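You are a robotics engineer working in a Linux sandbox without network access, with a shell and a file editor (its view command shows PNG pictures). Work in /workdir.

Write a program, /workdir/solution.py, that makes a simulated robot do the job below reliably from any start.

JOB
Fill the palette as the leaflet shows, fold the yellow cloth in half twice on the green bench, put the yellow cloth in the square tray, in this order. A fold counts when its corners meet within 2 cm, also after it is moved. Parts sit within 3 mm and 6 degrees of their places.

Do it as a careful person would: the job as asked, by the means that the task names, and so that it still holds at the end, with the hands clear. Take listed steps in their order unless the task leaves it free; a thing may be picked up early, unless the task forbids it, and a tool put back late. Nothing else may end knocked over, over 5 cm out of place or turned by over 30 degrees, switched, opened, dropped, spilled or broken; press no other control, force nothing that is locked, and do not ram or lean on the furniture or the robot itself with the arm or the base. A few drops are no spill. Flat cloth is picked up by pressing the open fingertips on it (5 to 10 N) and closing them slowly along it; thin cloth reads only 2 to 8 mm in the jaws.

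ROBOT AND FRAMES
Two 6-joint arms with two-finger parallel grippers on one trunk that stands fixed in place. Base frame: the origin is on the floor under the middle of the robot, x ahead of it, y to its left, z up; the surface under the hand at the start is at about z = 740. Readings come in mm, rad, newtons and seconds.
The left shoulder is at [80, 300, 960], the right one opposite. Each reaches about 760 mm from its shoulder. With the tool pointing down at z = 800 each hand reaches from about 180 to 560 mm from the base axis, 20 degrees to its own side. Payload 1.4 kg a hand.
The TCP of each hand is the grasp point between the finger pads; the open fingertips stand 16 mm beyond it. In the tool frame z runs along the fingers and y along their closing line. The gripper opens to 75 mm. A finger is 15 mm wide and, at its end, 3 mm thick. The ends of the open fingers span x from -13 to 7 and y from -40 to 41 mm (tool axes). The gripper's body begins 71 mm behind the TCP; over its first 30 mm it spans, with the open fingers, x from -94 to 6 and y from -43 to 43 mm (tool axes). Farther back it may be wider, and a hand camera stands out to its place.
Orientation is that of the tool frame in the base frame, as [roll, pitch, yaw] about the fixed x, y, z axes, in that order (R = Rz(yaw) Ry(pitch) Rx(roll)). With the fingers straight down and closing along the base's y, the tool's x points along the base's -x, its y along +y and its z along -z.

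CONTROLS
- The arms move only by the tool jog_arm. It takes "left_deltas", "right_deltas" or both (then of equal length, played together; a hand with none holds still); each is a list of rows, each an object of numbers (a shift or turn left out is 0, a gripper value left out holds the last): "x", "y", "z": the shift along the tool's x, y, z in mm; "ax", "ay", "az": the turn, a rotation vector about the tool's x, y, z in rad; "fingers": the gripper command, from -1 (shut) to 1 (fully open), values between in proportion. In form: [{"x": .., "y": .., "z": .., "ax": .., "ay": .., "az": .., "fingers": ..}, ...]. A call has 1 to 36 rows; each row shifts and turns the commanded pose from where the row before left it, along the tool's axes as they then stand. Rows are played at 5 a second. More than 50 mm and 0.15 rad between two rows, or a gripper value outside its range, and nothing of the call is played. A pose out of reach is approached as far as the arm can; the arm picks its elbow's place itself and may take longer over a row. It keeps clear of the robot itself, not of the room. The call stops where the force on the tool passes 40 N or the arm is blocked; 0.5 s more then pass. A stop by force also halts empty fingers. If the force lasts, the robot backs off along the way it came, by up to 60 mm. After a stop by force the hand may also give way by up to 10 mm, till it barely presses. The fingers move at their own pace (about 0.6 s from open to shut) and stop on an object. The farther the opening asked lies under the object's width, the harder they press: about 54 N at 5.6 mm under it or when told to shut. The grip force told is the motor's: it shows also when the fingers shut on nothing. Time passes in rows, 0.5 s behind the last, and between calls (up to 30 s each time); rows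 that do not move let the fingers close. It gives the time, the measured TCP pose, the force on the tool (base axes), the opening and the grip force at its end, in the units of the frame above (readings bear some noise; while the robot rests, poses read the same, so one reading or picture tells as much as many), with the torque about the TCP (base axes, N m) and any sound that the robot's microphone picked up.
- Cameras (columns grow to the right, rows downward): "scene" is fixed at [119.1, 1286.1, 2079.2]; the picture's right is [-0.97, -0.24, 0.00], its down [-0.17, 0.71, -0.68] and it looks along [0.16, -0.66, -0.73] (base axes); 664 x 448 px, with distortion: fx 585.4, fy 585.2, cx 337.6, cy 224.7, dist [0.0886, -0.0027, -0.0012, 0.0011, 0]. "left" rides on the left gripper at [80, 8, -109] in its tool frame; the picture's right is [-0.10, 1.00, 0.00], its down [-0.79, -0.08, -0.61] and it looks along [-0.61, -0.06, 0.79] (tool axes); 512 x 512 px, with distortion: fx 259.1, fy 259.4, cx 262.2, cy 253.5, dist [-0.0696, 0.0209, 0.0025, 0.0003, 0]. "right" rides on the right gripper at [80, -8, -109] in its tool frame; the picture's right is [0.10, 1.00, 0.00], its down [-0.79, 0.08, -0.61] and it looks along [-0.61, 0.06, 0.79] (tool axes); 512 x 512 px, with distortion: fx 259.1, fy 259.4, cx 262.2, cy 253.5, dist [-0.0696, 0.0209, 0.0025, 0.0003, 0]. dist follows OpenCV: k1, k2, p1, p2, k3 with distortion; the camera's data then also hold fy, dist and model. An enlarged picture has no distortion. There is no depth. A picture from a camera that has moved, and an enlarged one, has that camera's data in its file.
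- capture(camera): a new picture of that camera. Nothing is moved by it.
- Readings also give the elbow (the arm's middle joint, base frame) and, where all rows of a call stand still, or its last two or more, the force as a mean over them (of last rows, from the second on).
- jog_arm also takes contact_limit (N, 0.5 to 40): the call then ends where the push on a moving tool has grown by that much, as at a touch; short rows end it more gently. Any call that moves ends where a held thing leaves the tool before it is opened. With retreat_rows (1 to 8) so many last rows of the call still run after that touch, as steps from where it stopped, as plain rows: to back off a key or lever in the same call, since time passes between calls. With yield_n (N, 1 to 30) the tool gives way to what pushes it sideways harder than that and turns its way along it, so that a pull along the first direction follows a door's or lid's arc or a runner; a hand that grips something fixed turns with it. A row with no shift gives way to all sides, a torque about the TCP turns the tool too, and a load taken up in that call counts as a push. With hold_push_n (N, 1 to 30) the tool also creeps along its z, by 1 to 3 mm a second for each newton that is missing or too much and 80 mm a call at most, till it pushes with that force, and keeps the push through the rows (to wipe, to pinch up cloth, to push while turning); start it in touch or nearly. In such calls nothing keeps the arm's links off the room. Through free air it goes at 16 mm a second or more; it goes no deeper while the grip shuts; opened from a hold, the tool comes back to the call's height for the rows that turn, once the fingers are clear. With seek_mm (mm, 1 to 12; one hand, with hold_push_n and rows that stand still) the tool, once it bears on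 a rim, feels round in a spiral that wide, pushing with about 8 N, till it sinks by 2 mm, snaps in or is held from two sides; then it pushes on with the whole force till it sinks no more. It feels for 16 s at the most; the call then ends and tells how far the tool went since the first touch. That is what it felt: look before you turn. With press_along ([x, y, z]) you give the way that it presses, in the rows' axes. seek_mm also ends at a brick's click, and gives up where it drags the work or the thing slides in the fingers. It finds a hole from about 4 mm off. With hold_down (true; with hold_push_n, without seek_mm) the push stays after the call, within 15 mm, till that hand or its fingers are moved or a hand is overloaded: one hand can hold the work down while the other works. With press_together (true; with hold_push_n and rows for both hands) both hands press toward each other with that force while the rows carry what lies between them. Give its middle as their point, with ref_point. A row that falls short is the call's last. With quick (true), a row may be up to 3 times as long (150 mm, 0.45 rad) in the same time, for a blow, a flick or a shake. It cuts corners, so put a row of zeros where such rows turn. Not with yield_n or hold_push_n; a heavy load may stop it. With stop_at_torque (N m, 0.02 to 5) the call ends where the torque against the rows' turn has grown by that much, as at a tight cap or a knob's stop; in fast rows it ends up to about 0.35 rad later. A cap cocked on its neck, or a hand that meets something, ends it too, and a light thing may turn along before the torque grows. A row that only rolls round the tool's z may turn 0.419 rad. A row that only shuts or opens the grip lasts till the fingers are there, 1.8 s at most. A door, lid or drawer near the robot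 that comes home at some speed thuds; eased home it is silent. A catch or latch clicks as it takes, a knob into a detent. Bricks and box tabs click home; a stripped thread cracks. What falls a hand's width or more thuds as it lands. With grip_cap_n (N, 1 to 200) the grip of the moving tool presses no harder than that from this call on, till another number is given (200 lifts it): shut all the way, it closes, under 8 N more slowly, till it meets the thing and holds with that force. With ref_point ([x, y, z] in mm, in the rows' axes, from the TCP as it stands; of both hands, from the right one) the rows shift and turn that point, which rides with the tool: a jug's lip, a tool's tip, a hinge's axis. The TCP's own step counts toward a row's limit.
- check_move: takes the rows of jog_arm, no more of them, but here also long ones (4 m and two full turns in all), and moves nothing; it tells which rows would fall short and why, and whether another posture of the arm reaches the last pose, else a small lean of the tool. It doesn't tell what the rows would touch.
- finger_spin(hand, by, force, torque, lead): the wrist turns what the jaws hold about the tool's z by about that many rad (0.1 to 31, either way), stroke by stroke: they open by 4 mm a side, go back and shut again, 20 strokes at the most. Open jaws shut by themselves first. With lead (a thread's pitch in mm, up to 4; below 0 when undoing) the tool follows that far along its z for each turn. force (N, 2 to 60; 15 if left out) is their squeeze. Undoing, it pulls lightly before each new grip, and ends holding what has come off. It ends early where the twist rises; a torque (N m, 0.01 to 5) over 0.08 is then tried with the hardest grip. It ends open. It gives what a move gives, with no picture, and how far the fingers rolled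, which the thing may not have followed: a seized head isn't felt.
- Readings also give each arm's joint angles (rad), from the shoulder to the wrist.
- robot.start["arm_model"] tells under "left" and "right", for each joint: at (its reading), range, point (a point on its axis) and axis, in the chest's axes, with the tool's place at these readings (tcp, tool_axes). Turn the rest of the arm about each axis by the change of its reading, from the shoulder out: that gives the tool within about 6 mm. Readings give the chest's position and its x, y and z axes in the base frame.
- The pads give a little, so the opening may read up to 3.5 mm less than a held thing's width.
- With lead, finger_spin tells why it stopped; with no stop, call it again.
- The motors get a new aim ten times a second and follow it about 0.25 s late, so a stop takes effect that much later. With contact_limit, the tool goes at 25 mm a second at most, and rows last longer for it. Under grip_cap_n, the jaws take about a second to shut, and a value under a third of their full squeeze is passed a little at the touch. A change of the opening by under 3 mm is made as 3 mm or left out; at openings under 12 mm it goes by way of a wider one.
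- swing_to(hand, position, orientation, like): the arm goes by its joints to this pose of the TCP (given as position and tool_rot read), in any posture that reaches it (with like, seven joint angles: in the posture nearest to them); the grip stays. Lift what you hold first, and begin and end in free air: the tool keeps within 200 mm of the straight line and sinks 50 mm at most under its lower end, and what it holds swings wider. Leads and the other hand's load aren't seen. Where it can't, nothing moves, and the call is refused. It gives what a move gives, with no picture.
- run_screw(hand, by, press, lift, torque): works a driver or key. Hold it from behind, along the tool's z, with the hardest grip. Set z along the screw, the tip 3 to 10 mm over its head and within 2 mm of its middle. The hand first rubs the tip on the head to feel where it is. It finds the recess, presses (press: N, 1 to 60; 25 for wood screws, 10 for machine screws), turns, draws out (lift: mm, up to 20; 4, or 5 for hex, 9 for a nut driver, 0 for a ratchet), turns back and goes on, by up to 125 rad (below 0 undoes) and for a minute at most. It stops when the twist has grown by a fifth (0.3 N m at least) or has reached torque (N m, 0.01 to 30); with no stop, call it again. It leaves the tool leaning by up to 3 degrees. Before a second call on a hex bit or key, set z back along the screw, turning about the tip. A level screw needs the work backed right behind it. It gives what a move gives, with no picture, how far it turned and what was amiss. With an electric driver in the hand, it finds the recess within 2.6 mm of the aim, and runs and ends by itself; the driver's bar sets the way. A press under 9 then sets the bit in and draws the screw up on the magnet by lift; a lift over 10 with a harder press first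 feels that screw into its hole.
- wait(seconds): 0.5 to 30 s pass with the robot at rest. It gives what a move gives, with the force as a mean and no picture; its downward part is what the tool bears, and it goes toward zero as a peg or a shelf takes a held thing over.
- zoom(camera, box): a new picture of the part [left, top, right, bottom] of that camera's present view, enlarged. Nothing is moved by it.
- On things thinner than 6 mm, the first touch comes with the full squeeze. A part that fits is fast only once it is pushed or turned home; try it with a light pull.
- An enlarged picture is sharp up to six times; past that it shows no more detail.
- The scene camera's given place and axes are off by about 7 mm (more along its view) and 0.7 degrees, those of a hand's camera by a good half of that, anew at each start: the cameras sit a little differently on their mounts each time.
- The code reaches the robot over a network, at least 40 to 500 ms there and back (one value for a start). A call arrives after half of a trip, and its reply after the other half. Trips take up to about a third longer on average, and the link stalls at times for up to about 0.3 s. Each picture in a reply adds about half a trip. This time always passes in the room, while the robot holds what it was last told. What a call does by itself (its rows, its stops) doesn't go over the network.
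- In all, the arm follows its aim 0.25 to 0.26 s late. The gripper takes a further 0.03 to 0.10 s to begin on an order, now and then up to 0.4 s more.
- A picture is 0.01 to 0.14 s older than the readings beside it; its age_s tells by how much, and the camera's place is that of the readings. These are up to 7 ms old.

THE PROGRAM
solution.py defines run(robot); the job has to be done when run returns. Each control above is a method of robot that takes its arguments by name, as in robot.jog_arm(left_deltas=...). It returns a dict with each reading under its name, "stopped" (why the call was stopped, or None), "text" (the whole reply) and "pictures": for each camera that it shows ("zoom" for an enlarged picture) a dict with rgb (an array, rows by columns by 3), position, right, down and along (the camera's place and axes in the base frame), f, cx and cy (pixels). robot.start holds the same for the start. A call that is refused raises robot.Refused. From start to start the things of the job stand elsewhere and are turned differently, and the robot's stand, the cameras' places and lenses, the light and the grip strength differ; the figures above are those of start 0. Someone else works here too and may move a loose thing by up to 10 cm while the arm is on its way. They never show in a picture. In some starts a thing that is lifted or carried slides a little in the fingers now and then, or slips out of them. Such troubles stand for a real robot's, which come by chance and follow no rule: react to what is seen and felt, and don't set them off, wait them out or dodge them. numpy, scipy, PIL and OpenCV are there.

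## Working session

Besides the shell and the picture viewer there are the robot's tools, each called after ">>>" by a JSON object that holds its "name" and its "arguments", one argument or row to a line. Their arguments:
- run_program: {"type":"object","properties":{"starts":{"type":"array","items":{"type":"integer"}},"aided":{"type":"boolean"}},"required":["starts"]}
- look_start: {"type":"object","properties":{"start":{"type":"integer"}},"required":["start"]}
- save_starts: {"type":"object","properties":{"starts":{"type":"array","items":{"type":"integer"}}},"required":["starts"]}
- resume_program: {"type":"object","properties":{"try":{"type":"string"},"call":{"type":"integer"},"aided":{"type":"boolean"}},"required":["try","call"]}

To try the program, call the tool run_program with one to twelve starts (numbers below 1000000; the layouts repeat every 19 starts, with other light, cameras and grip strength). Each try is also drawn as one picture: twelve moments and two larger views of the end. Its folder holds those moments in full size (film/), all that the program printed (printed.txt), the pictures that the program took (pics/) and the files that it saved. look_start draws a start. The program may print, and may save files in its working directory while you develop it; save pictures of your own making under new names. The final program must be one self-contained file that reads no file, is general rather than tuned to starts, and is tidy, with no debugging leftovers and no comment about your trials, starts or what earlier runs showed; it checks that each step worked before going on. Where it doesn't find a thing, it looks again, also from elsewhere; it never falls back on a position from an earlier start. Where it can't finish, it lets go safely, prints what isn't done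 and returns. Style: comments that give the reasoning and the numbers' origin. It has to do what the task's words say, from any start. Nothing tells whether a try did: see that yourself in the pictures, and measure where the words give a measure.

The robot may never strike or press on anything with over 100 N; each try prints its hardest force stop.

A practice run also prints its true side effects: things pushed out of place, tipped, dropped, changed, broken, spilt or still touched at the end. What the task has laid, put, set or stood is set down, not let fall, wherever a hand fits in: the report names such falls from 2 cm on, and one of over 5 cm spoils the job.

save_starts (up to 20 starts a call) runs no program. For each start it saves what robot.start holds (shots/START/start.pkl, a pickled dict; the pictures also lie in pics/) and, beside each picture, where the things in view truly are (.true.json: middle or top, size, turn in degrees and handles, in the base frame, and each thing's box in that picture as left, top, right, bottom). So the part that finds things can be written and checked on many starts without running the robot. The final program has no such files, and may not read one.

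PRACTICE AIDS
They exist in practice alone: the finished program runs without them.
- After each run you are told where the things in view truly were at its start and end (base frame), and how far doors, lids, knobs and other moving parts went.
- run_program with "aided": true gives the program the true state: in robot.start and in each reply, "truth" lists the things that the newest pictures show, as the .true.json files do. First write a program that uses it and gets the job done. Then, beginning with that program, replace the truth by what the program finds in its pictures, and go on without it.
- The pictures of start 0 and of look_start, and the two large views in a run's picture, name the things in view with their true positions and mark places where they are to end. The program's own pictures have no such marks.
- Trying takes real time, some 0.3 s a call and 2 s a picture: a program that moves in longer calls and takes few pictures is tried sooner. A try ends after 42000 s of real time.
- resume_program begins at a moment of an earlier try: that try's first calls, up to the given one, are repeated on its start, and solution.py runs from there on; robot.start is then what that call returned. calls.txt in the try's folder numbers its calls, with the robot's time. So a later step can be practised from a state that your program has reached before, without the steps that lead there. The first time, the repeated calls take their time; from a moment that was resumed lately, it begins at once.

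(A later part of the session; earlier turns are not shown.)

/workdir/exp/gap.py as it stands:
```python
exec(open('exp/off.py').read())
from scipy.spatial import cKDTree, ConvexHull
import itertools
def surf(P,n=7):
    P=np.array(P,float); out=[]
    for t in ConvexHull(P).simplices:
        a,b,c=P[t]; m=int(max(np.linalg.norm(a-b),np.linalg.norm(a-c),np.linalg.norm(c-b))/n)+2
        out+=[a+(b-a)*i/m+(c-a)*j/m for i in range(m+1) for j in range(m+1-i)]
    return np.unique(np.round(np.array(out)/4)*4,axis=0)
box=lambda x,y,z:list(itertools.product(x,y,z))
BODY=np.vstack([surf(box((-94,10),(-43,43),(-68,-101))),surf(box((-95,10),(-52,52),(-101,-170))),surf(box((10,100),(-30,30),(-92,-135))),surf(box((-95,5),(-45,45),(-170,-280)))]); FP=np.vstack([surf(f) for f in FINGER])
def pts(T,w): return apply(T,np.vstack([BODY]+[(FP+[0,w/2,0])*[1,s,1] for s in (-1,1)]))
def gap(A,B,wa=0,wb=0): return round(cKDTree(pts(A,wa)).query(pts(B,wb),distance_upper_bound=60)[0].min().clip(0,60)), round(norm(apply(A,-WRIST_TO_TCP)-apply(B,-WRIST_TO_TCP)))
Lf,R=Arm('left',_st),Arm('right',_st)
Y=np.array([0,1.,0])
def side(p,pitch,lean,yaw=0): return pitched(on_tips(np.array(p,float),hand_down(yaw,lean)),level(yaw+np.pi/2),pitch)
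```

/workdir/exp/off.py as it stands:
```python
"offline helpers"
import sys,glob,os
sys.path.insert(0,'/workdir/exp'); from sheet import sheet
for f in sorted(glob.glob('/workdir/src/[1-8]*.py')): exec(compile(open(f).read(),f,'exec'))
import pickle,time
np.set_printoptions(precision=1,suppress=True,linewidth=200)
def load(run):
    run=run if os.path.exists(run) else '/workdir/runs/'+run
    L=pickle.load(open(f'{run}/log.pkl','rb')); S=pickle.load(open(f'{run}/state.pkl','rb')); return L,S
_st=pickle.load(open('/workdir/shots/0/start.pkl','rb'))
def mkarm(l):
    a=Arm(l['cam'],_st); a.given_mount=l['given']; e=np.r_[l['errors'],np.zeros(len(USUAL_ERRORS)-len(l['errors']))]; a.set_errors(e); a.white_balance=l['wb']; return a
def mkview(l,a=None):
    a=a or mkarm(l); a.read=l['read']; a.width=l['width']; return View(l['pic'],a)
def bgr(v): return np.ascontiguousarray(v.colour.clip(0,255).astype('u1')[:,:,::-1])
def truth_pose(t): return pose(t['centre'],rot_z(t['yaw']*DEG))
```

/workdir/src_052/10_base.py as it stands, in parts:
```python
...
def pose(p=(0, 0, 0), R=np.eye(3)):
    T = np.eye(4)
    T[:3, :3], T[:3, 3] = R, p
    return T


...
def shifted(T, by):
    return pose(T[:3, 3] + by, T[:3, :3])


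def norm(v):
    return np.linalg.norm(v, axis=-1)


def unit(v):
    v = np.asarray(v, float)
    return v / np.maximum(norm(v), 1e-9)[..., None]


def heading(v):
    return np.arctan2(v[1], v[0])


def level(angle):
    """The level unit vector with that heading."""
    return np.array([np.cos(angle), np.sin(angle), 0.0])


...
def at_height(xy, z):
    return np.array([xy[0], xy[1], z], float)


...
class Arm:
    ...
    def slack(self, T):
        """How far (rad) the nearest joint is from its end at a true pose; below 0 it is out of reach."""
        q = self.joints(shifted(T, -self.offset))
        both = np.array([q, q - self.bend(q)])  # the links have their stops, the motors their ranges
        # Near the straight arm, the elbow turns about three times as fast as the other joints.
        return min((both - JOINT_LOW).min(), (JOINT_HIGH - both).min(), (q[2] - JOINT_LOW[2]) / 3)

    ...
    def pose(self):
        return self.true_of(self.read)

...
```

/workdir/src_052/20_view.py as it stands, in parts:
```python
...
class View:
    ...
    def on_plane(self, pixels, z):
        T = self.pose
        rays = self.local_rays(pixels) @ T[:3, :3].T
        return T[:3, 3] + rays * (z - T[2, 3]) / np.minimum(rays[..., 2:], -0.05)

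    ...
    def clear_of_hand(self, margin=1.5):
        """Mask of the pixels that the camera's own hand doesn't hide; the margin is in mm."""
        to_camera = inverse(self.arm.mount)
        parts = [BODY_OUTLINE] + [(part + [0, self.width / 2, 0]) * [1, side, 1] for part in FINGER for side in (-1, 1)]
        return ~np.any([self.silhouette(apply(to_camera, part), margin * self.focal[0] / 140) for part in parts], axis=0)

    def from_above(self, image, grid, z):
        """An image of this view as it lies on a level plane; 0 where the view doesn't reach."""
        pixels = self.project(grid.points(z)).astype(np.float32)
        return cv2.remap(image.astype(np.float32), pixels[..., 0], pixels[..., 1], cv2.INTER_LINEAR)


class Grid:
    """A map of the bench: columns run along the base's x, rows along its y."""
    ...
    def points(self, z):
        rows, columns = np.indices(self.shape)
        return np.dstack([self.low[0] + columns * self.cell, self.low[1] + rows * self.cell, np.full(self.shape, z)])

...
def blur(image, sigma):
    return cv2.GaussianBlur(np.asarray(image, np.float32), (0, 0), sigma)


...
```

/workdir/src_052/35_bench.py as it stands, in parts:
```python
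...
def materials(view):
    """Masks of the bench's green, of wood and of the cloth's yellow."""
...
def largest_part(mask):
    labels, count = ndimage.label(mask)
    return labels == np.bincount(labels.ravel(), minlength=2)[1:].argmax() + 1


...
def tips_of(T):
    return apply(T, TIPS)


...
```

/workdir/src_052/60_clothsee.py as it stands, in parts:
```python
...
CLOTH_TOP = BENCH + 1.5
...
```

```bash
cd /workdir; grep fold2 runs/052_start21/trace.txt | tail -22 | cut -c1-260 | sed 's/\.0//g'; grep fold2 runs/051_start21/trace.txt | tail -9 | cut -c1-260 | sed 's/\.0//g'
```

```text
177 fold2 243.6 [293.9, -10.2, 781.7] [372.3, -59.5, 803.8] 2.6 36.9 -1.2 0.1 [[293, 225, 748], [270, 2, 771], [264, -10, 776], [284, 223, 748]]
179 fold2 245.1 [293.9, -10.2, 781.7] [328.9, -61, 764] 2.6 36.9 -1 -0.5 [[294, 226, 748], [270, 2, 771], [264, -10, 776], [284, 224, 748]]
180 fold2 245.9 [293.8, -10.2, 781.7] [329, -61, 764.8] 2.6 36.9 -0.1 -0.5 [[294, 226, 748], [270, 2, 771], [264, -10, 776], [284, 224, 748]]
181 fold2 247 [293.8, -10.2, 781.7] [330.5, -60, 757.3] 2.6 36.9 -0.8 0.2 [[294, 226, 748], [270, 2, 771], [264, -10, 776], [284, 224, 748]]
182 fold2 248.3 [293.8, -10.1, 781.7] [331.4, -58.6, 756.3] 2.6 37.2 -0.7 7.6 [[294, 226, 748], [270, 2, 771], [264, -10, 776], [284, 224, 748]]
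183 fold2 249.7 [293.8, -10.1, 781.7] [331.2, -58.6, 756] 2.6 37.2 -1 9.3 [[294, 226, 748], [270, 2, 771], [264, -10, 776], [284, 224, 748]]
184 fold2 252.8 [293.8, -10.1, 781.7] [333.7, -39.8, 755.4] 2.6 3.4 -1.1 9.1 [[294, 226, 748], [270, 3, 771], [263, -10, 776], [285, 224, 748]]
185 fold2 254.2 [293.8, -10.1, 781.7] [331.4, -37.4, 762.8] 2.6 3.4 -1.1 -0.6 [[294, 226, 748], [270, 3, 771], [264, -9, 776], [285, 224, 748]]
186 fold2 256 [295.5, -5.4, 806.8] [352.1, -13.3, 815.3] 2.6 3.4 -0.5 -1.1 [[294, 226, 748], [267, 11, 792], [266, -4, 802], [285, 224, 748]]
187 fold2 258.1 [315.3, 114.5, 838.4] [378.3, 90.3, 851.2] 2.6 3.1 0.6 0.8 [[294, 226, 749], [288, 145, 816], [289, 121, 830], [285, 223, 749]]
188 fold2 259.2 [315.3, 114.4, 838.4] [378.3, 90.2, 851.4] 2.6 3.1 -0.7 0.5 [[294, 226, 749], [286, 145, 817], [290, 121, 830], [285, 223, 749]]
190 fold2 262 [329.8, 184, 767.1] [391.8, 152.3, 787.5] 2.6 3.1 0.9 -0.9 [[293, 227, 750], [298, 183, 755], [306, 183, 771], [284, 225, 747]]
191 fold2 262.9 [329.3, 187.7, 766.9] [394.2, 152.8, 785.9] 2.6 3.1 0.9 -0.6 [[293, 228, 750], [298, 185, 755], [306, 186, 771], [284, 226, 747]]
192 fold2 263.7 [326.9, 186.3, 767.5] [395.2, 153.7, 785.2] 2.6 3.1 0.5 0.2 [[292, 229, 750], [297, 185, 755], [303, 185, 772], [283, 227, 747]]
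193 fold2 264.9 [326.9, 186.8, 767.5] [395.1, 153.9, 785.4] 2.6 3.1 1.3 0.2 [[292, 229, 750], [297, 185, 755], [304, 185, 772], [283, 227, 747]]
194 fold2 266 [326.9, 186.8, 767.5] [395, 153.9, 785.4] 2.6 3.1 1.2 -0.3 [[292, 229, 750], [297, 185, 755], [304, 185, 772], [283, 227, 747]]
196 fold2 267.5 [310.9, 187.9, 769.5] [418, 167.5, 806.1] 2.6 40.3 0.7 0.3 [[273, 229, 749], [280, 186, 756], [284, 187, 772], [265, 226, 747]]
197 fold2 270 [310.5, 187.7, 769.4] [387.4, 58.5, 878.6] 2.6 40.3 1.6 -0.6 [[273, 229, 749], [280, 186, 756], [283, 187, 772], [265, 226, 747]]
198 fold2 271.2 [290.5, 185.4, 772.5] [388.4, 57.4, 878.4] 16.6 40.3 -0.5 0.4 [[268, 227, 748], [274, 181, 761], [264, 190, 761], [260, 224, 747]]
199 fold2 273.9 [315, 228.4, 825.1] [388.3, 57.4, 878.4] 16.6 40.3 -1.6 -0.3 [[268, 227, 749], [274, 185, 759], [269, 190, 769], [260, 224, 747]]
200 fold2 275.1 [315, 228.7, 825] [388.4, 57.4, 878.4] 16.6 40.3 -0.6 0 [[268, 227, 749], [274, 185, 759], [269, 190, 769], [260, 224, 747]]
202 fold2 276.2 [317, 229.6, 853.6] [387.4, 56, 884.9] 16.6 40.3 0 -1.2 [[268, 227, 749], [274, 185, 759], [269, 190, 769], [260, 224, 747]]
202 fold2 268.1 [326.7, 210.3, 767.8] [397.1, 183.2, 787] 2.6 2.9 0.4 -1.3 [[279, 222, 742], [289, 192, 768], [295, 188, 766], [277, 215, 741]]
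203 fold2 269.3 [326.6, 210, 767.8] [397.1, 183.3, 787.2] 2.6 2.9 1.7 -0.4 [[279, 222, 742], [289, 191, 768], [295, 188, 766], [277, 215, 741]]
205 fold2 270.8 [317.6, 213.1, 765.9] [415.2, 197.5, 805.7] 2.6 39.8 1.6 -1.1 [[269, 225, 741], [280, 196, 767], [288, 191, 766], [268, 219, 741]]
206 fold2 273.3 [317.4, 213.1, 765.8] [397.7, 85, 881.6] 2.6 39.8 0.9 -0.2 [[269, 225, 741], [280, 196, 767], [288, 191, 766], [268, 219, 741]]
207 fold2 274.3 [307.4, 211.4, 767.6] [397.1, 85.2, 880.9] 16.6 39.8 -0.1 0.8 [[258, 224, 742], [272, 185, 764], [277, 184, 765], [258, 217, 741]]
208 fold2 276.8 [314.8, 257.2, 820] [397.4, 84.9, 881.2] 16.6 39.8 -1.6 -1 [[256, 223, 742], [257, 234, 754], [271, 216, 761], [257, 217, 741]]
209 fold2 277.9 [314.3, 257.3, 820.1] [397.4, 84.9, 881.2] 16.6 39.8 -0.3 -0.7 [[256, 223, 742], [257, 234, 754], [271, 216, 761], [257, 217, 741]]
210 fold2 279.1 [314.3, 257.4, 820.1] [397.4, 84.9, 881.2] 16.6 39.8 -0.3 0.2 [[256, 223, 742], [257, 234, 754], [271, 216, 761], [257, 217, 741]]
212 fold2 280.2 [315.4, 257.1, 854.5] [398, 84.7, 886.2] 16.6 39.8 -1.7 0.6 [[256, 223, 742], [257, 234, 754], [271, 216, 761], [257, 217, 741]]
```

```bash
cd /workdir; cat > /tmp/g.py <<'EOF'
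exec(open('exp/gap.py').read())
for run in '052_start21 052_start9 052_start47 052_start28 051_start21 051_start2 051_start28 051_start9 051_start6 051_start25 050_start9 050_start6'.split():
    L,_=load(run); l=[l for l in L if l['tag']=='fold2' and 'poses' in l][-2]; A,B=l['poses']['left'],l['poses']['right']
    B2=shifted(B,B[:3,1]*18)
    tr=[x.split() for x in open(f'runs/{run}/trace.txt')]
    import re
    rows=[(int(x.split()[0]),np.array(eval(re.findall(r'\[[^\[\]]*\]',x)[0])),np.array(eval(re.findall(r'\[[^\[\]]*\]',x)[1]))) for x in open(f'runs/{run}/trace.txt')]
    a=[r for r in rows if r[0]<=l['call']][-1]; b=[r for r in rows if r[0]>l['call']][0]
    print(run,tips_of(A),tips_of(B),gap(A,B,3,3),gap(A,B2,3,40),gap(A,shifted(B,B[:3,1]*8),3,20),'left moved',b[1]-a[1],'right',b[2]-a[2], 'slack %.2f'%mkarm(l).slack(A))
EOF
python3 /tmp/g.py; grep -h -A3 '"call": 196\|^196' runs/052_start21/calls.txt | cut -c1-600
```

```text
052_start21 [322.7 176.3 755.6] [398.2 151.1 762.9] (52, 265) (24, 253) (39, 260) left moved [-16.    1.1   2. ] right [23.  13.6 20.7] slack 0.54
052_start9 [317.  195.4 755. ] [404.4 172.8 766.1] (56, 268) (28, 255) (44, 262) left moved [0. 0. 0.] right [ 3.1 14.3 10.3] slack 0.57
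052_start47 [310.5 195.3 754.5] [400.7 176.9 766.6] (56, 267) (27, 255) (43, 262) left moved [0. 0. 0.] right [ 0.6 15.7 10.3] slack 0.59
052_start28 [316.1 167.8 753.1] [405.9 146.3 766.7] (57, 268) (28, 256) (44, 263) left moved [0. 0. 0.] right [ 0.9 15.5 10.5] slack 0.59
051_start21 [323.7 200.4 755.9] [400.1 180.2 764.5] (52, 266) (24, 253) (39, 260) left moved [-9.   3.1 -1.9] right [18.1 14.2 18.5] slack 0.55
051_start2 [305.5 205.7 755.5] [390.2 184.6 764.4] (57, 269) (29, 257) (45, 263) left moved [-8.   1.2 -0.4] right [13.7 14.  17.3] slack 0.58
051_start28 [305.8 203.6 754.9] [392.9 186.7 765.9] (56, 269) (28, 256) (44, 263) left moved [0. 0. 0.] right [ 1.7 14.6 12.1] slack 0.61
051_start9 [291.8 190.7 755. ] [386.  174.1 764.9] (60, 271) (32, 259) (48, 266) left moved [0. 0. 0.] right [-0.1 14.6  9.3] slack 0.63
051_start6 [322.2 186.9 757.6] [395.9 162.5 762.4] (52, 268) (25, 256) (39, 263) left moved [-13.    3.6  -2.4] right [21.3 10.  21.3] slack 0.57
051_start25 [308.6 155.1 754.9] [393.1 130.7 764.8] (56, 268) (28, 256) (44, 263) left moved [-11.1   1.4  -0.4] right [17.8 13.9 17.3] slack 0.60
050_start9 [303.4 186.9 753.3] [386.2 173.3 766. ] (49, 262) (21, 250) (37, 257) left moved [-0.1  0.   0. ] right [ 1.2 16.3 13.3] slack 0.61
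050_start6 [301.2 154.7 755.4] [372.7 141.8 765.9] (39, 253) (11, 241) (27, 248) left moved [0. 0. 0.] right [ 0.5 15.2 12.5] slack 0.61
196 267.5 s jog_arm
197 270.0 s jog_arm
198 271.2 s jog_arm
199 273.9 s jog_arm
```

```bash
cd /workdir; grep -h -e '^FOLD2' -e '^PAT2' -e patting -e '^PAT1' -e DROPPED runs/050_start*/notes.txt | cut -c1-140; grep -h -e '^FOLD2' -e 'PLOUGH' -e '^TRAY' -e '  wall' -e inside -e '  laid L' -e 'first on' -e pitched runs/051_start{2,28,21,10,25}/notes.txt | cut -c1-150; sed -n 15,33p src/30_calib.py; sed -n 106,120p src/30_calib.py;  sed -n 195,199p src/30_calib.py; sed -n 279,319p src/45_fill.py
```

```text
DROPPED L1 [299, 209, 749] 2-1 [10, 8, 2] | L4 [270, -102, 742] 3-4 [1, 7, 1] d [13, 7] top 762.0 log 28
FOLD2 L1 [293, 201, 741] 2 [-1, 5, 1] 3 [-8, 7, 2] 4 [1, -8, 10] max 19 top 767.0 log 45
  patting L1 [293, 201, 741] 2 [-1, 5, 1] 3 [-10, 7, 4] 4 [-3, -2, 7] max 13 top 767.0 log 45
PAT2 L1 [293, 201, 741] 2 [-1, 5, 1] 3 [-10, 7, 3] 4 [-6, -1, 8] max 13 top 767.0 log 45
DROPPED L1 [276, 223, 742] 2-1 [1, 0, 16] | L4 [280, -91, 741] 3-4 [-14, 8, 1] d [16, 16] top 758.0 log 29
  patting L1 [276, 223, 742] 2-1 [-3, 1, 11] | L4 [280, -91, 741] 3-4 [-14, 8, 1] d [11, 16] top 757.0 log 31
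PAT1 L1 [275, 223, 741] 2-1 [-2, 2, 13] | L4 [280, -91, 741] 3-4 [-14, 8, 1] d [13, 16] top 757.0 log 31
  patting L1 [275, 223, 741] 2-1 [-2, 2, 13] | L4 [280, -91, 743] 3-4 [-20, 8, -2] d [13, 22] top 757.0 log 35
PAT1 L1 [275, 223, 741] 2-1 [-2, 2, 13] | L4 [280, -91, 741] 3-4 [-18, 8, 0] d [13, 20] top 757.0 log 35
DROPPED L1 [285, 211, 742] 2-1 [-8, 5, 5] | L4 [262, -104, 742] 3-4 [-13, 16, 0] d [11, 21] top 757.0 log 28
  patting L1 [285, 211, 742] 2-1 [-8, 5, 4] | L4 [262, -103, 741] 3-4 [-13, 15, 1] d [10, 20] top 757.0 log 32
PAT1 L1 [285, 211, 742] 2-1 [-8, 5, 4] | L4 [262, -104, 742] 3-4 [-13, 16, 1] d [10, 21] top 757.0 log 32
FOLD2 L1 [282, 194, 741] 2 [-11, 4, 0] 3 [-16, 11, 2] 4 [5, 2, 7] max 23 top 769.0 log 47
  patting L1 [282, 194, 740] 2 [-10, 4, 3] 3 [-17, 12, 6] 4 [5, 7, 5] max 23 top 768.0 log 47
PAT2 L1 [282, 194, 741] 2 [-11, 4, 1] 3 [-18, 12, 3] 4 [5, 7, 4] max 24 top 768.0 log 47
DROPPED L1 [273, 217, 752] 2-1 [9, 3, -4] | L4 [264, -96, 742] 3-4 [7, 5, 5] d [10, 10] top 759.0 log 28
DROPPED L1 [276, 218, 750] 2-1 [10, 6, -2] | L4 [280, -97, 741] 3-4 [4, 13, 3] d [12, 14] top 758.0 log 28
FOLD2 L1 [266, 206, 741] 2 [3, 6, 0] 3 [-12, 31, 4] 4 [2, 22, 13] max 33 top 764.0 log 45
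  patting L1 [266, 206, 741] 2 [3, 7, 1] 3 [-12, 31, 5] 4 [3, 22, 16] max 34 top 764.0 log 45
PAT2 L1 [266, 206, 741] 2 [3, 6, 0] 3 [-13, 31, 5] 4 [0, 23, 12] max 34 top 764.0 log 45
DROPPED L1 [274, 199, 741] 2-1 [2, 10, 6] | L4 [272, -115, 744] 3-4 [-4, 11, -3] d [12, 12] top 756.0 log 28
DROPPED L1 [268, 194, 753] 2-1 [12, 11, -4] | L4 [265, -116, 741] 3-4 [6, 5, 4] d [17, 9] top 759.0 log 28
  patting L1 [259, 200, 744] 2-1 [3, 8, 2] | L4 [265, -112, 741] 3-4 [5, 5, 4] d [9, 8] top 755.0 log 30
PAT1 L1 [259, 200, 746] 2-1 [4, 8, 1] | L4 [265, -112, 741] 3-4 [5, 5, 4] d [9, 8] top 755.0 log 30
FOLD2 L1 [255, 187, 741] 2 [3, 7, 0] 3 [-1, 35, 4] 4 [5, 24, 13] max 35 top 762.0 log 47
  patting L1 [255, 188, 741] 2 [3, 7, 0] 3 [-2, 36, 5] 4 [-3, 29, 9] max 36 top 754.0 log 47
PAT2 L1 [255, 188, 741] 2 [2, 7, 0] 3 [-2, 36, 3] 4 [-3, 30, 6] max 36 top 754.0 log 47
DROPPED L1 [292, 195, 744] 2-1 [-5, 2, 8] | L4 [264, -119, 745] 3-4 [9, 9, 1] d [10, 13] top 763.0 log 28
FOLD2 L1 [279, 177, 741] 2 [-3, 8, 0] 3 [-14, 11, 1] 4 [-6, 6, 4] max 18 top 762.0 log 45
  patting L1 [279, 177, 741] 2 [-4, 8, 1] 3 [-16, 11, 1] 4 [-16, 6, 3] max 19 top 764.0 log 45
PAT2 L1 [279, 177, 741] 2 [-4, 8, 1] 3 [-16, 12, 0] 4 [-16, 7, 3] max 20 top 762.0 log 45
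DROPPED L1 [272, 215, 748] 2-1 [12, 5, -1] | L4 [273, -101, 741] 3-4 [3, 9, 2] d [13, 10] top 758.0 log 28
FOLD2 L1 [271, 208, 741] 2 [2, 5, 1] 3 [-13, 1, 5] 4 [-10, -2, 7] max 16 top 759.0 log 45
  patting L1 [271, 208, 741] 2 [2, 6, 1] 3 [-12, 1, 7] 4 [-9, -3, 10] max 17 top 760.0 log 45
PAT2 L1 [271, 208, 741] 2 [2, 5, 1] 3 [-13, 1, 7] 4 [-11, -2, 8] max 17 top 759.0 log 45
  PLOUGH left 36 w 2.5 down [ 0.3 -1.1  5.8] slid [8.5 4.4 0.1] lean 0.0 0.0 [[-3, -11, 4], [-9, -13, 4], [7, -16, -2], [15, 2, 4]] corner [-32.3 -28.
  PLOUGH right 38 w 3.1 down [ 2.2  2.9 -0. ] slid [-3.4 12.4 -0. ] lean 0.2 0.0 [[6, -1, 2], [6, -2, 2], [1, -3, 2], [0, -2, 1]] corner [ 17.8 -34.9]
FOLD2 L1 [257, 215, 741] 2 [5, 9, 2] 3 [-13, 0, 7] 4 [-1, -2, 9] max 21 top 760.0 log 48
  PLOUGH left 44 w 3.1 down [ 2.  -2.7  4.2] slid [ 0.7  8.1 -0.3] lean 0.0 0.17 [[10, -5, 0], [10, -6, 0], [15, -2, 0], [12, -5, 0]] corner [ 27.9 -3
  PLOUGH left 48 w 3.4 down [ 1.7 -1.2  3.9] slid [ 1.6 11.3  6.5] lean 0.0 0.17 [[9, -7, 0], [8, -8, 0], [8, -9, 1], [8, -12, 0]] corner [ 28.9 -36.2
  PLOUGH left 52 w 3.8 down [ 2.2 -0.7  3.6] slid [-1.7 13.6  0.3] lean 0.0 0.17 [[10, -4, 0], [9, -5, 0], [12, -4, 1], [11, -3, 0]] corner [ 28.9 -40
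  PLOUGH left 36 w 2.6 down [ 0.6 -0.8  6.5] slid [4.1 4.1 3.4] lean 0.0 0.04 [[-2, -9, -1], [-2, -10, 0], [9, -10, -2], [11, 3, -3]] corner [-37.3 -3
  PLOUGH right 38 w 2.2 down [1.5 0.7 0.6] slid [-4.3 13.7 -0.4] lean 0.2 0.04 [[7, -3, 0], [7, -4, 0], [-1, 1, 1], [0, 4, 1]] corner [ 19.9 -31.9] he
FOLD2 L1 [262, 201, 741] 2 [2, 10, 0] 3 [-9, 9, 7] 4 [-3, 4, 8] max 15 top 764.0 log 46
  PLOUGH left 44 w 3.5 down [ 1.7 -0.5  5. ] slid [ 3.  11.5 -0.2] lean 0.0 0.21 [[8, -13, 0], [7, -13, 0], [6, -15, -3], [4, -14, -3]] corner [ 29.7 
  PLOUGH left 48 w 2.9 down [ 0.5 -0.4  4.8] slid [ 0.2 10.7 -0.7] lean 0.0 0.21 [[8, -4, 0], [9, -5, 0], [9, -5, -2], [8, -5, -2]] corner [ 31.8 -35.
  PLOUGH left 52 w 3.3 down [ 1.4 -0.4  4.3] slid [ 3.2 11.1 -0.5] lean 0.0 0.21 [[9, -2, 0], [9, -2, 0], [11, -1, 1], [11, -2, 0]] corner [ 31.7 -39.
  PLOUGH left 36 w 2.6 down [ 0.6 -1.6  5.5] slid [7.3 3.3 1.3] lean 0.0 0.0 [[-3, -9, 0], [-2, -8, 0], [9, -12, -5], [20, -5, 0]] corner [-38.5 -28.3
  PLOUGH right 38 w 2.9 down [ 3.5  0.5 -0.7] slid [-6.  17.9  0.4] lean 0.2 0.0 [[5, -1, 0], [5, -2, 0], [1, 0, 0], [0, 2, 3]] corner [ 16.5 -32.5] h
FOLD2 L1 [257, 217, 741] 2 [-1, 6, 1] 3 [0, 17, 13] 4 [14, -1, 20] max 25 top 764.0 log 44
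  PLOUGH left 44 w 2.6 down [ 1.6 -1.3  3.9] slid [-1.6  6.1 -0.1] lean 0.0 0.21 [[7, -3, 0], [8, -3, 0], [9, -3, 0], [7, -3, 0]] corner [ 29.8 -30.7]
  PLOUGH left 48 w 3.1 down [ 0.5 -1.9  3.7] slid [ 4.2 13.1  5.8] lean 0.0 0.21 [[7, -11, 0], [7, -11, 0], [6, -11, -1], [6, -10, -1]] corner [ 31.7 
  PLOUGH left 52 w 3.1 down [ 0.4 -0.5  3.5] slid [ 3.9  9.7 -0.4] lean 0.0 0.21 [[7, -2, 0], [8, -1, 0], [9, -2, 0], [9, -3, 0]] corner [ 32.7 -39.4]
  PLOUGH left 36 w 2.2 down [ 1.8 -2.   4.1] slid [6.  5.6 7.6] lean 0.0 -0.11 [[-7, -13, 1], [-15, -17, 2], [14, -18, 3], [10, -9, 3]] corner [-42.8 
  PLOUGH right 38 w 2.4 down [ 3.3  2.2 -2. ] slid [-1.7 16.6 -0.2] lean 0.2 -0.11 [[0, 0, 0], [0, 0, 0], [-1, 0, -1], [-1, 1, -1]] corner [ 13.2 -36.
FOLD2 L1 [281, 179, 748] 2 [10, 2, -4] 3 [18, 30, 14] 4 [16, 1, 14] max 38 top 776.0 log 52
  PLOUGH left 44 w 3.8 down [ 1.3 -1.4  3.5] slid [ 2.5 12.7  0.2] lean 0.0 0.07 [[6, -13, 0], [7, -12, 0], [5, -12, 5], [5, -12, 1]] corner [ 25.2 -3
  PLOUGH left 48 w 3.6 down [ 1.3 -0.8  3.6] slid [ 2.3 12.5 -0.1] lean 0.0 0.07 [[8, -12, 1], [8, -12, 1], [8, -12, 4], [7, -12, 1]] corner [ 25.4 -3
  PLOUGH left 52 w 3.0 down [ 1.8 -0.8  3.4] slid [ 3.4 10.4 -0. ] lean 0.0 0.07 [[6, -2, 1], [6, -2, 1], [11, -1, 3], [7, -1, -1]] corner [ 25.1 -43.
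  PLOUGH left 36 w 2.2 down [-0.2 -0.7  7.4] slid [0.  8.6 0.7] lean 0.0 -0.05 [[-8, -19, 0], [-8, -17, -1], [-1, 1, 13], [14, 9, 8]] corner [-33.1 -2
  PLOUGH right 38 w 3.3 down [ 2.5  2.1 -1.5] slid [-3.5 17.  -0.3] lean 0.2 -0.05 [[0, 0, 0], [0, 0, 0], [0, 1, 0], [0, 0, 0]] corner [ 16.  -34.9] h
FOLD2 L1 [256, 180, 741] 2 [1, 2, 1] 3 [-3, -7, 11] 4 [3, -30, 17] max 36 top 766.0 log 44
  PLOUGH left 44 w 3.3 down [ 0.9 -0.3  5.4] slid [ 3.4 11.9  1.5] lean 0.0 0.07 [[7, -10, 0], [6, -10, 0], [9, -10, -2], [7, -8, -2]] corner [ 25.5 -
  PLOUGH left 48 w 2.2 down [ 0.9 -0.4  5.2] slid [ 2.7  6.5 -1.1] lean 0.0 0.07 [[7, 1, 0], [7, 1, 0], [15, 1, -1], [13, 1, -1]] corner [ 25.7 -39.9]
  PLOUGH left 52 w 5.9 down [ 1.1 -0.8  5.5] slid [3.  5.8 2.6] lean 0.0 0.07 [[6, -5, 0], [7, -5, 0], [8, -6, 0], [8, -5, 0]] corner [ 25.9 -43.4] he
def box_points(size):
    """Corners of a box whose frame lies in the middle of its top."""
    return np.array([[*(corner * size[:2] / 2), z] for corner in CORNERS for z in (0, -size[2])])


def match_shape(image, grid, shape, reach, yaws):
    """Where a turned template fits a map best: its score and pose. shape(x, y) gives its weights."""
    span = np.arange(-np.ceil(reach / grid.cell), np.ceil(reach / grid.cell) + 1) * grid.cell
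    X, Y = np.meshgrid(span, span)
    best = (-np.inf, None)
    for yaw in yaws:
        weights = shape(X * np.cos(yaw) + Y * np.sin(yaw), Y * np.cos(yaw) - X * np.sin(yaw)).astype(np.float32)
        score = cv2.filter2D(image.astype(np.float32), -1, weights, borderType=cv2.BORDER_CONSTANT)
        row, column = np.unravel_index(score.argmax(), score.shape)
        if score[row, column] > best[0]:
            best = (score[row, column], pose(at_height(grid.place([column, row]), 0), rot_z(yaw)))
    return best


def hand_is_clear(arm, T, floor, margin=0.08, opening=JAW):
    """Whether the arm reaches T with all of the hand above `floor` and clear of the robot's chest plate."""
    hand = hand_points(opening)
    x, _, z = apply(T, hand).T
    # The plate reaches to x = 130. Below z = 850 the robot keeps its hands, as it reads them, beyond x = 159.
    if z.min() < floor or np.any((z < 1100) & (x < 140)) or arm.slack(T) < margin:
        return False
    return not np.any((z < 862) & (apply(arm.read_of(T), hand)[:, 0] < 162))


def camera_on(arm, R, target, distance, ray=(0.0, -0.42)):
    """The TCP pose, turned as R, whose camera has `target` at that distance along a ray (x, y at depth 1)."""
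    return pose(target - R @ apply(arm.mount, unit([*ray, 1]) * distance), R)


def parked(arm):
    """A pose out to the arm's own side, where it is in no picture's and no move's way."""
    return pose([230, arm.side * 520, 1000], hand_down(arm.side * 0.6))


    def advance(self):
        """Puts the next pan into its well, or does what has to be done for that."""
        colour = next(colour for colour in STEPS if colour not in self.seated)
        pans = sorted((pan for pan in self.loose if pan.hue == hue_of(colour)), key=lambda pan: -pan.shade)
        # Orange is about 1.1 times as bright as the rim beside it, brown 0.65 times.
        if colour == "orange" and len(pans) == 1 and pans[0].shade < 0.85 and "brown" not in self.seated:
            pans = []
        pans = pans or [pan for pan in self.loose if pan.hue is None]
        if not pans:
            raise Disturbed(f"the {colour} pan is missing")
        pan, goal = pans[0], seat(self.palette, colour)
        # Between the rows of wells the fingers have 26 mm, between neighbours in a row only 8.
        seats = lambda axis: [(0.3 * (axis == 0), goal @ pose(R=rot_z(turn))) for turn in (0, np.pi)]
        move = self.best_move(pan, seats, True) if pan.upright else None
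        if move is None:
            return self.shift(pan)
        grip, axis, goal = move
        TAG[0] = colour; note('place', colour, pan.middle, 'axis', axis, 'lean', round(np.arccos(-grip[2, 2] * .99999) / DEG), 't', self.rig.robot.time, 'call', self.rig.robot.calls)  #dev
        self.pick(pan, grip, PAN[axis])
        self.insert(colour, goal)

    def fill(self):
        trouble = None
        for attempt in range(7):
            try:
                if attempt:
                    self.recover()
                TAG[0] = 'stock'  #dev
                self.take_stock(self.check_palette() if self.bench else [])
                for _ in range(2 * len(STEPS)):
                    if len(self.seated) < len(STEPS):
                        self.advance()
                TAG[0] = 'check'  #dev
                self.check_palette()
                if len(self.seated) == len(STEPS):
                    return
                note('TROUBLE check', self.seated)  #dev
            except Disturbed as error:
                trouble = error
                note('TROUBLE', error, self.rig.robot.calls, len(LOG))  #dev
        raise GiveUp(str(trouble))
```

```bash
cd /workdir
cat >> src/60_clothsee.py <<'EOF'


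def rims_in(view, yellow):
    """Mask of the thin lines and sharp steps in the cloth; stains and shadows are softer or shorter."""
    bright = view.colour[..., :2].sum(2)
    bright = bright / np.sqrt(blur(bright, 6) + 20)  # grain grows with the root of the brightness
    x, y = np.mgrid[-9:10, -9:10]
    fine, soft = np.zeros((2,) + bright.shape)
    for angle in np.arange(12) * np.pi / 12:
        for lines, width in ((fine, 1.2), (soft, 3.0)):
            across, along = (x * np.cos(angle) + y * np.sin(angle)) / width, (y * np.cos(angle) - x * np.sin(angle)) / 3.5
            bell = np.exp(-(across ** 2 + along ** 2) / 2)
            kernel = bell * (across ** 2 - (bell * across ** 2).sum() / bell.sum()) / bell.sum()
            np.maximum(lines, abs(cv2.filter2D(bright, -1, kernel)), out=lines)
    labels, _ = ndimage.label(fine > 2 * np.median(fine[yellow]) + 0.3 * ndimage.maximum_filter(soft, 5), np.ones((3, 3)))
    lengths = np.array([0] + [np.hypot(*[part.stop - part.start for part in box]) for box in ndimage.find_objects(labels)])
    return (lengths > 26)[labels]


def stacked_corners(view, corner, outward):
    """The corners that a close picture shows where several ought to meet, the top one first; None if no flat one lies on top.

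    The top corner is the tip of the outermost wedge of cloth that no rim crosses. The others show in the outline.
    """
    tint = blur(view.colour[..., 0] - view.colour[..., 2], 0.8)  # the cloth tints the shadow beside it, but only faintly
    yellow = materials(view)[2] & (tint > 0.3 * ndimage.maximum_filter(tint, 9)) & (tint > 0.17 * ndimage.maximum_filter(tint, 45))
    yellow = ndimage.binary_fill_holes(largest_part(ndimage.binary_opening(yellow, iterations=2)))
    if not yellow.any():
        return None
    grid, z = Grid(corner - 100, corner + 100, 0.5), CLOTH_TOP + 4
    places = grid.points(z)
    cloth, hidden = view.from_above(yellow, grid, z) > 0.5, view.from_above(view.clear_of_hand(4), grid, z) < 0.5
    smooth = cloth & (view.from_above(rims_in(view, yellow), grid, z) < 0.3)
    wedge = np.zeros((281, 281), np.float32)
    cv2.fillConvexPoly(wedge, np.int32([140 - cells * level(heading(outward) + turn)[:2] for cells, turn in ((0, 0), (DEV_WL, -0.42), (DEV_WL, 0.42))]), 1)
    fits = smooth & (cv2.filter2D((~smooth & ~hidden).astype(np.float32), -1, wedge) < 2.5)
    if not fits.any():
        return None
    columns, rows = max(cv2.findContours(cloth.astype(np.uint8), cv2.RETR_EXTERNAL, cv2.CHAIN_APPROX_NONE)[0], key=len)[:, 0].T
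    outline, share = places[rows, columns], blur(cloth, 5)[rows, columns]
    seen = ~ndimage.binary_dilation(hidden, iterations=8)[rows, columns] & (norm(outline - corner) < 55)
    if not seen.any():
        return None
    # Cloth fills half of the ring round a point of a straight edge, a quarter of that round a corner.
    sharp = seen & (share == ndimage.minimum_filter1d(share, 25, mode="wrap")) & (share < 0.36)
    top, last = (points[(points @ outward).argmax()] for points in (places[fits], outline[seen]))
    return np.vstack([top + outward * 1.5, last, outline[sharp]])
EOF
sed -i 's/np.zeros((281, 281), np.float32)/np.zeros((201, 201), np.float32)/; s/np.int32(\[140 - cells/np.int32([100.5 - cells/; s/DEV_WL/140/g' src/60_clothsee.py; grep -n wedge src/60_clothsee.py; cat exp/v3.py exp/v1.py
```

```text
145:            wedge = corner.point + 55 * np.array([level(heading(corner.inward) + turn) for turn in (-0.5, 0, 0.5)])
146:            flat = corner.doubt < 2 and grid.sample(self.mask, wedge).min() > 0.5
211:    The top corner is the tip of the outermost wedge of cloth that no rim crosses. The others show in the outline.
222:    wedge = np.zeros((201, 201), np.float32)
223:    cv2.fillConvexPoly(wedge, np.int32([100.5 - cells * level(heading(outward) + turn)[:2] for cells, turn in ((0, 0), (140, -0.42), (140, 0.42))]), 1)
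224:    fits = smooth & (cv2.filter2D((~smooth & ~hidden).astype(np.float32), -1, wedge) < 2.5)
exec(open('/workdir/exp/off.py').read()); exec(open('/workdir/exp/ver.py').read())
rows=pickle.load(open('/tmp/rows.pkl','rb')); res=[]
for f,t,d,_ in rows:
    if t not in sys.argv[1].split(',') or d>70 or f.split('/')[-1][:3]=='044' and t=='stack': continue
    l=pickle.load(open(f,'rb')); v=mkview(l); C=np.array(l['truth']['yellow cloth']['own_corners']); mid=v.on_plane(np.array([256.,256.]),745)
    n=4 if t!='check1' else 2; C=C[np.argsort(norm(C-mid))[:n]]; c=C.mean(0); m=np.array(l['truth']['yellow cloth']['centre']); outward=level(np.pi*0.75*np.sign(c[1]-m[1]))
    try: g=corner_gap(v,at_height(c,745),outward)
    except Exception as e: print(f,e); continue
    ray=unit(c-v.pose[:3,3]); P=C-np.outer(C@ray,ray); pd=norm(P[:,None]-P).max()
    a=bgr(v); a[DBG['rims']]=a[DBG['rims']]//2+np.array([128,0,0],'u1')
    for p in v.project(C): cv2.circle(a,tuple(p.astype(int)),2,(0,0,255),-1)
    for p in v.project(np.array(DBG['pts'])): cv2.circle(a,tuple(p.astype(int)),3,(255,255,255),1)
    c=v.project(c).astype(int); x0=np.clip(c[0]-130,0,252); y0=np.clip(c[1]-90,0,252)
    res.append((os.path.basename(f)[:-4],d,pd,g,DBG['grain'],np.ascontiguousarray(a[y0:y0+260,x0:x0+260])))
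pickle.dump(res,open('/tmp/res.pkl','wb'))
print(' '.join(f'{r[1]:.0f}/{r[2]:.0f}/{r[3]:.0f}' for r in sorted(res,key=lambda r:(r[1],r[0])))); print('grain',np.percentile([r[4] for r in res],[0,10,50,90,100])*100)
bad=sorted(res,key=lambda r:-abs(min(r[3],26)-min(r[2],26)))[:24]
sheet([r[5] for r in bad],6,300,tags=[f'{r[0][:3]}{r[0][9:]} {r[1]:.0f}/{r[2]:.0f}/{r[3]:.0f}' for r in bad])
exec(open('/workdir/exp/off.py').read())
fs=sorted(glob.glob('/workdir/v/set/*.pkl')); rows=[]
for f in fs:
    l=pickle.load(open(f,'rb')); C=np.array(l['truth']['yellow cloth']['own_corners']); v=mkview(l); mid=v.on_plane(np.array([256.,256.]),745)
    n=4 if l['tag']!='check1' else 2; C=C[np.argsort(norm(C-mid))[:n]]; rows.append((f,l['tag'],max(norm(a-b) for a in C for b in C),norm(C-mid).min()))
pickle.dump(rows,open('/tmp/rows.pkl','wb'))
for t in ('check1','stack','intray'): print(t,sorted(int(r[2]) for r in rows if r[1]==t))
```

```bash
cd /workdir; grep -c "def stacked_corners" src/60_clothsee.py; sed -i 's/np.zeros((201, 201), np.float32)/np.zeros((281, 281), np.float32)/; s/100.5 - cells/140.5 - cells/; s/((0, 0), (140, -0.42), (140, 0.42))/((0, 0), (124, -0.42), (124, 0.42))/' src/60_clothsee.py
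cat > exp/v4.py <<'EOF'
exec(open('/workdir/exp/off.py').read())
rows=pickle.load(open('/tmp/rows.pkl','rb')); res=[]
for f,t,d,_ in rows:
    if t not in sys.argv[1].split(',') or d>70 or f.split('/')[-1][:3]=='044' and t=='stack': continue
    l=pickle.load(open(f,'rb')); v=mkview(l); C=np.array(l['truth']['yellow cloth']['own_corners']); mid=v.on_plane(np.array([256.,256.]),745)
    n=4 if t!='check1' else 2; C=C[np.argsort(norm(C-mid))[:n]]; c=C.mean(0); m=np.array(l['truth']['yellow cloth']['centre']); outward=level(np.pi*0.75*np.sign(c[1]-m[1]))
    P=stacked_corners(v,at_height(c,745),outward); ray=unit(c-v.pose[:3,3])
    w=lambda P:norm((P-np.outer(P@ray,ray))[:,None]-(P-np.outer(P@ray,ray))).max()
    res.append((d,w(C),99 if P is None else w(P)))
print(' '.join('%.0f/%.0f/%.0f'%r for r in sorted(res)))
EOF
ls /tmp/rows.pkl || python3 exp/v1.py; time python3 exp/v4.py stack,intray
```

```text
1
/tmp/rows.pkl
13/10/12 13/10/11 15/10/8 15/10/8 15/10/7 15/11/7 16/10/6 16/11/7 16/14/15 16/15/6 17/15/16 17/15/15 18/14/24 18/16/34 19/19/48 19/19/46 19/15/16 19/16/18 19/16/47 20/16/7 20/19/6 20/16/17 20/18/20 21/20/21 21/21/22 21/21/25 21/20/20 21/20/20 21/20/20 21/20/18 21/21/20 22/21/15 22/21/21 23/22/57 23/23/57 24/21/33 24/23/23 24/15/12 24/18/3 25/24/44 25/24/21 25/24/22 25/24/51 25/25/18 25/25/27 28/27/26 28/27/25 29/28/28 29/29/30 29/29/30 30/19/19 30/28/37 30/30/51 31/29/26 31/31/28 31/31/38 31/31/31 32/26/22 32/28/23 33/26/19 33/31/17 34/26/17 34/31/16 34/30/54 34/32/56 34/33/28 34/34/68 35/27/56 35/33/38 36/35/38 36/36/54 36/29/7 36/34/6 37/32/30 37/34/31 37/34/33 37/37/34 37/37/35 38/31/22 38/32/28 38/35/76 38/37/72 41/34/68 41/39/68 42/40/79 42/41/64 42/41/64 42/41/38 42/42/38 42/42/37 43/36/99 43/41/84 43/41/70 43/41/84 43/43/85 44/42/62 44/43/67 44/40/21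 44/42/21 44/31/31 44/33/36 46/32/32 46/34/37 46/44/43 46/44/44 47/39/12 47/43/1 49/39/13 49/43/13 49/49/70 60/49/46 60/51/48 63/43/1 63/50/1 68/63/55 68/67/53
real	0m38.435s
user	0m37.469s
sys	0m1.408s
```

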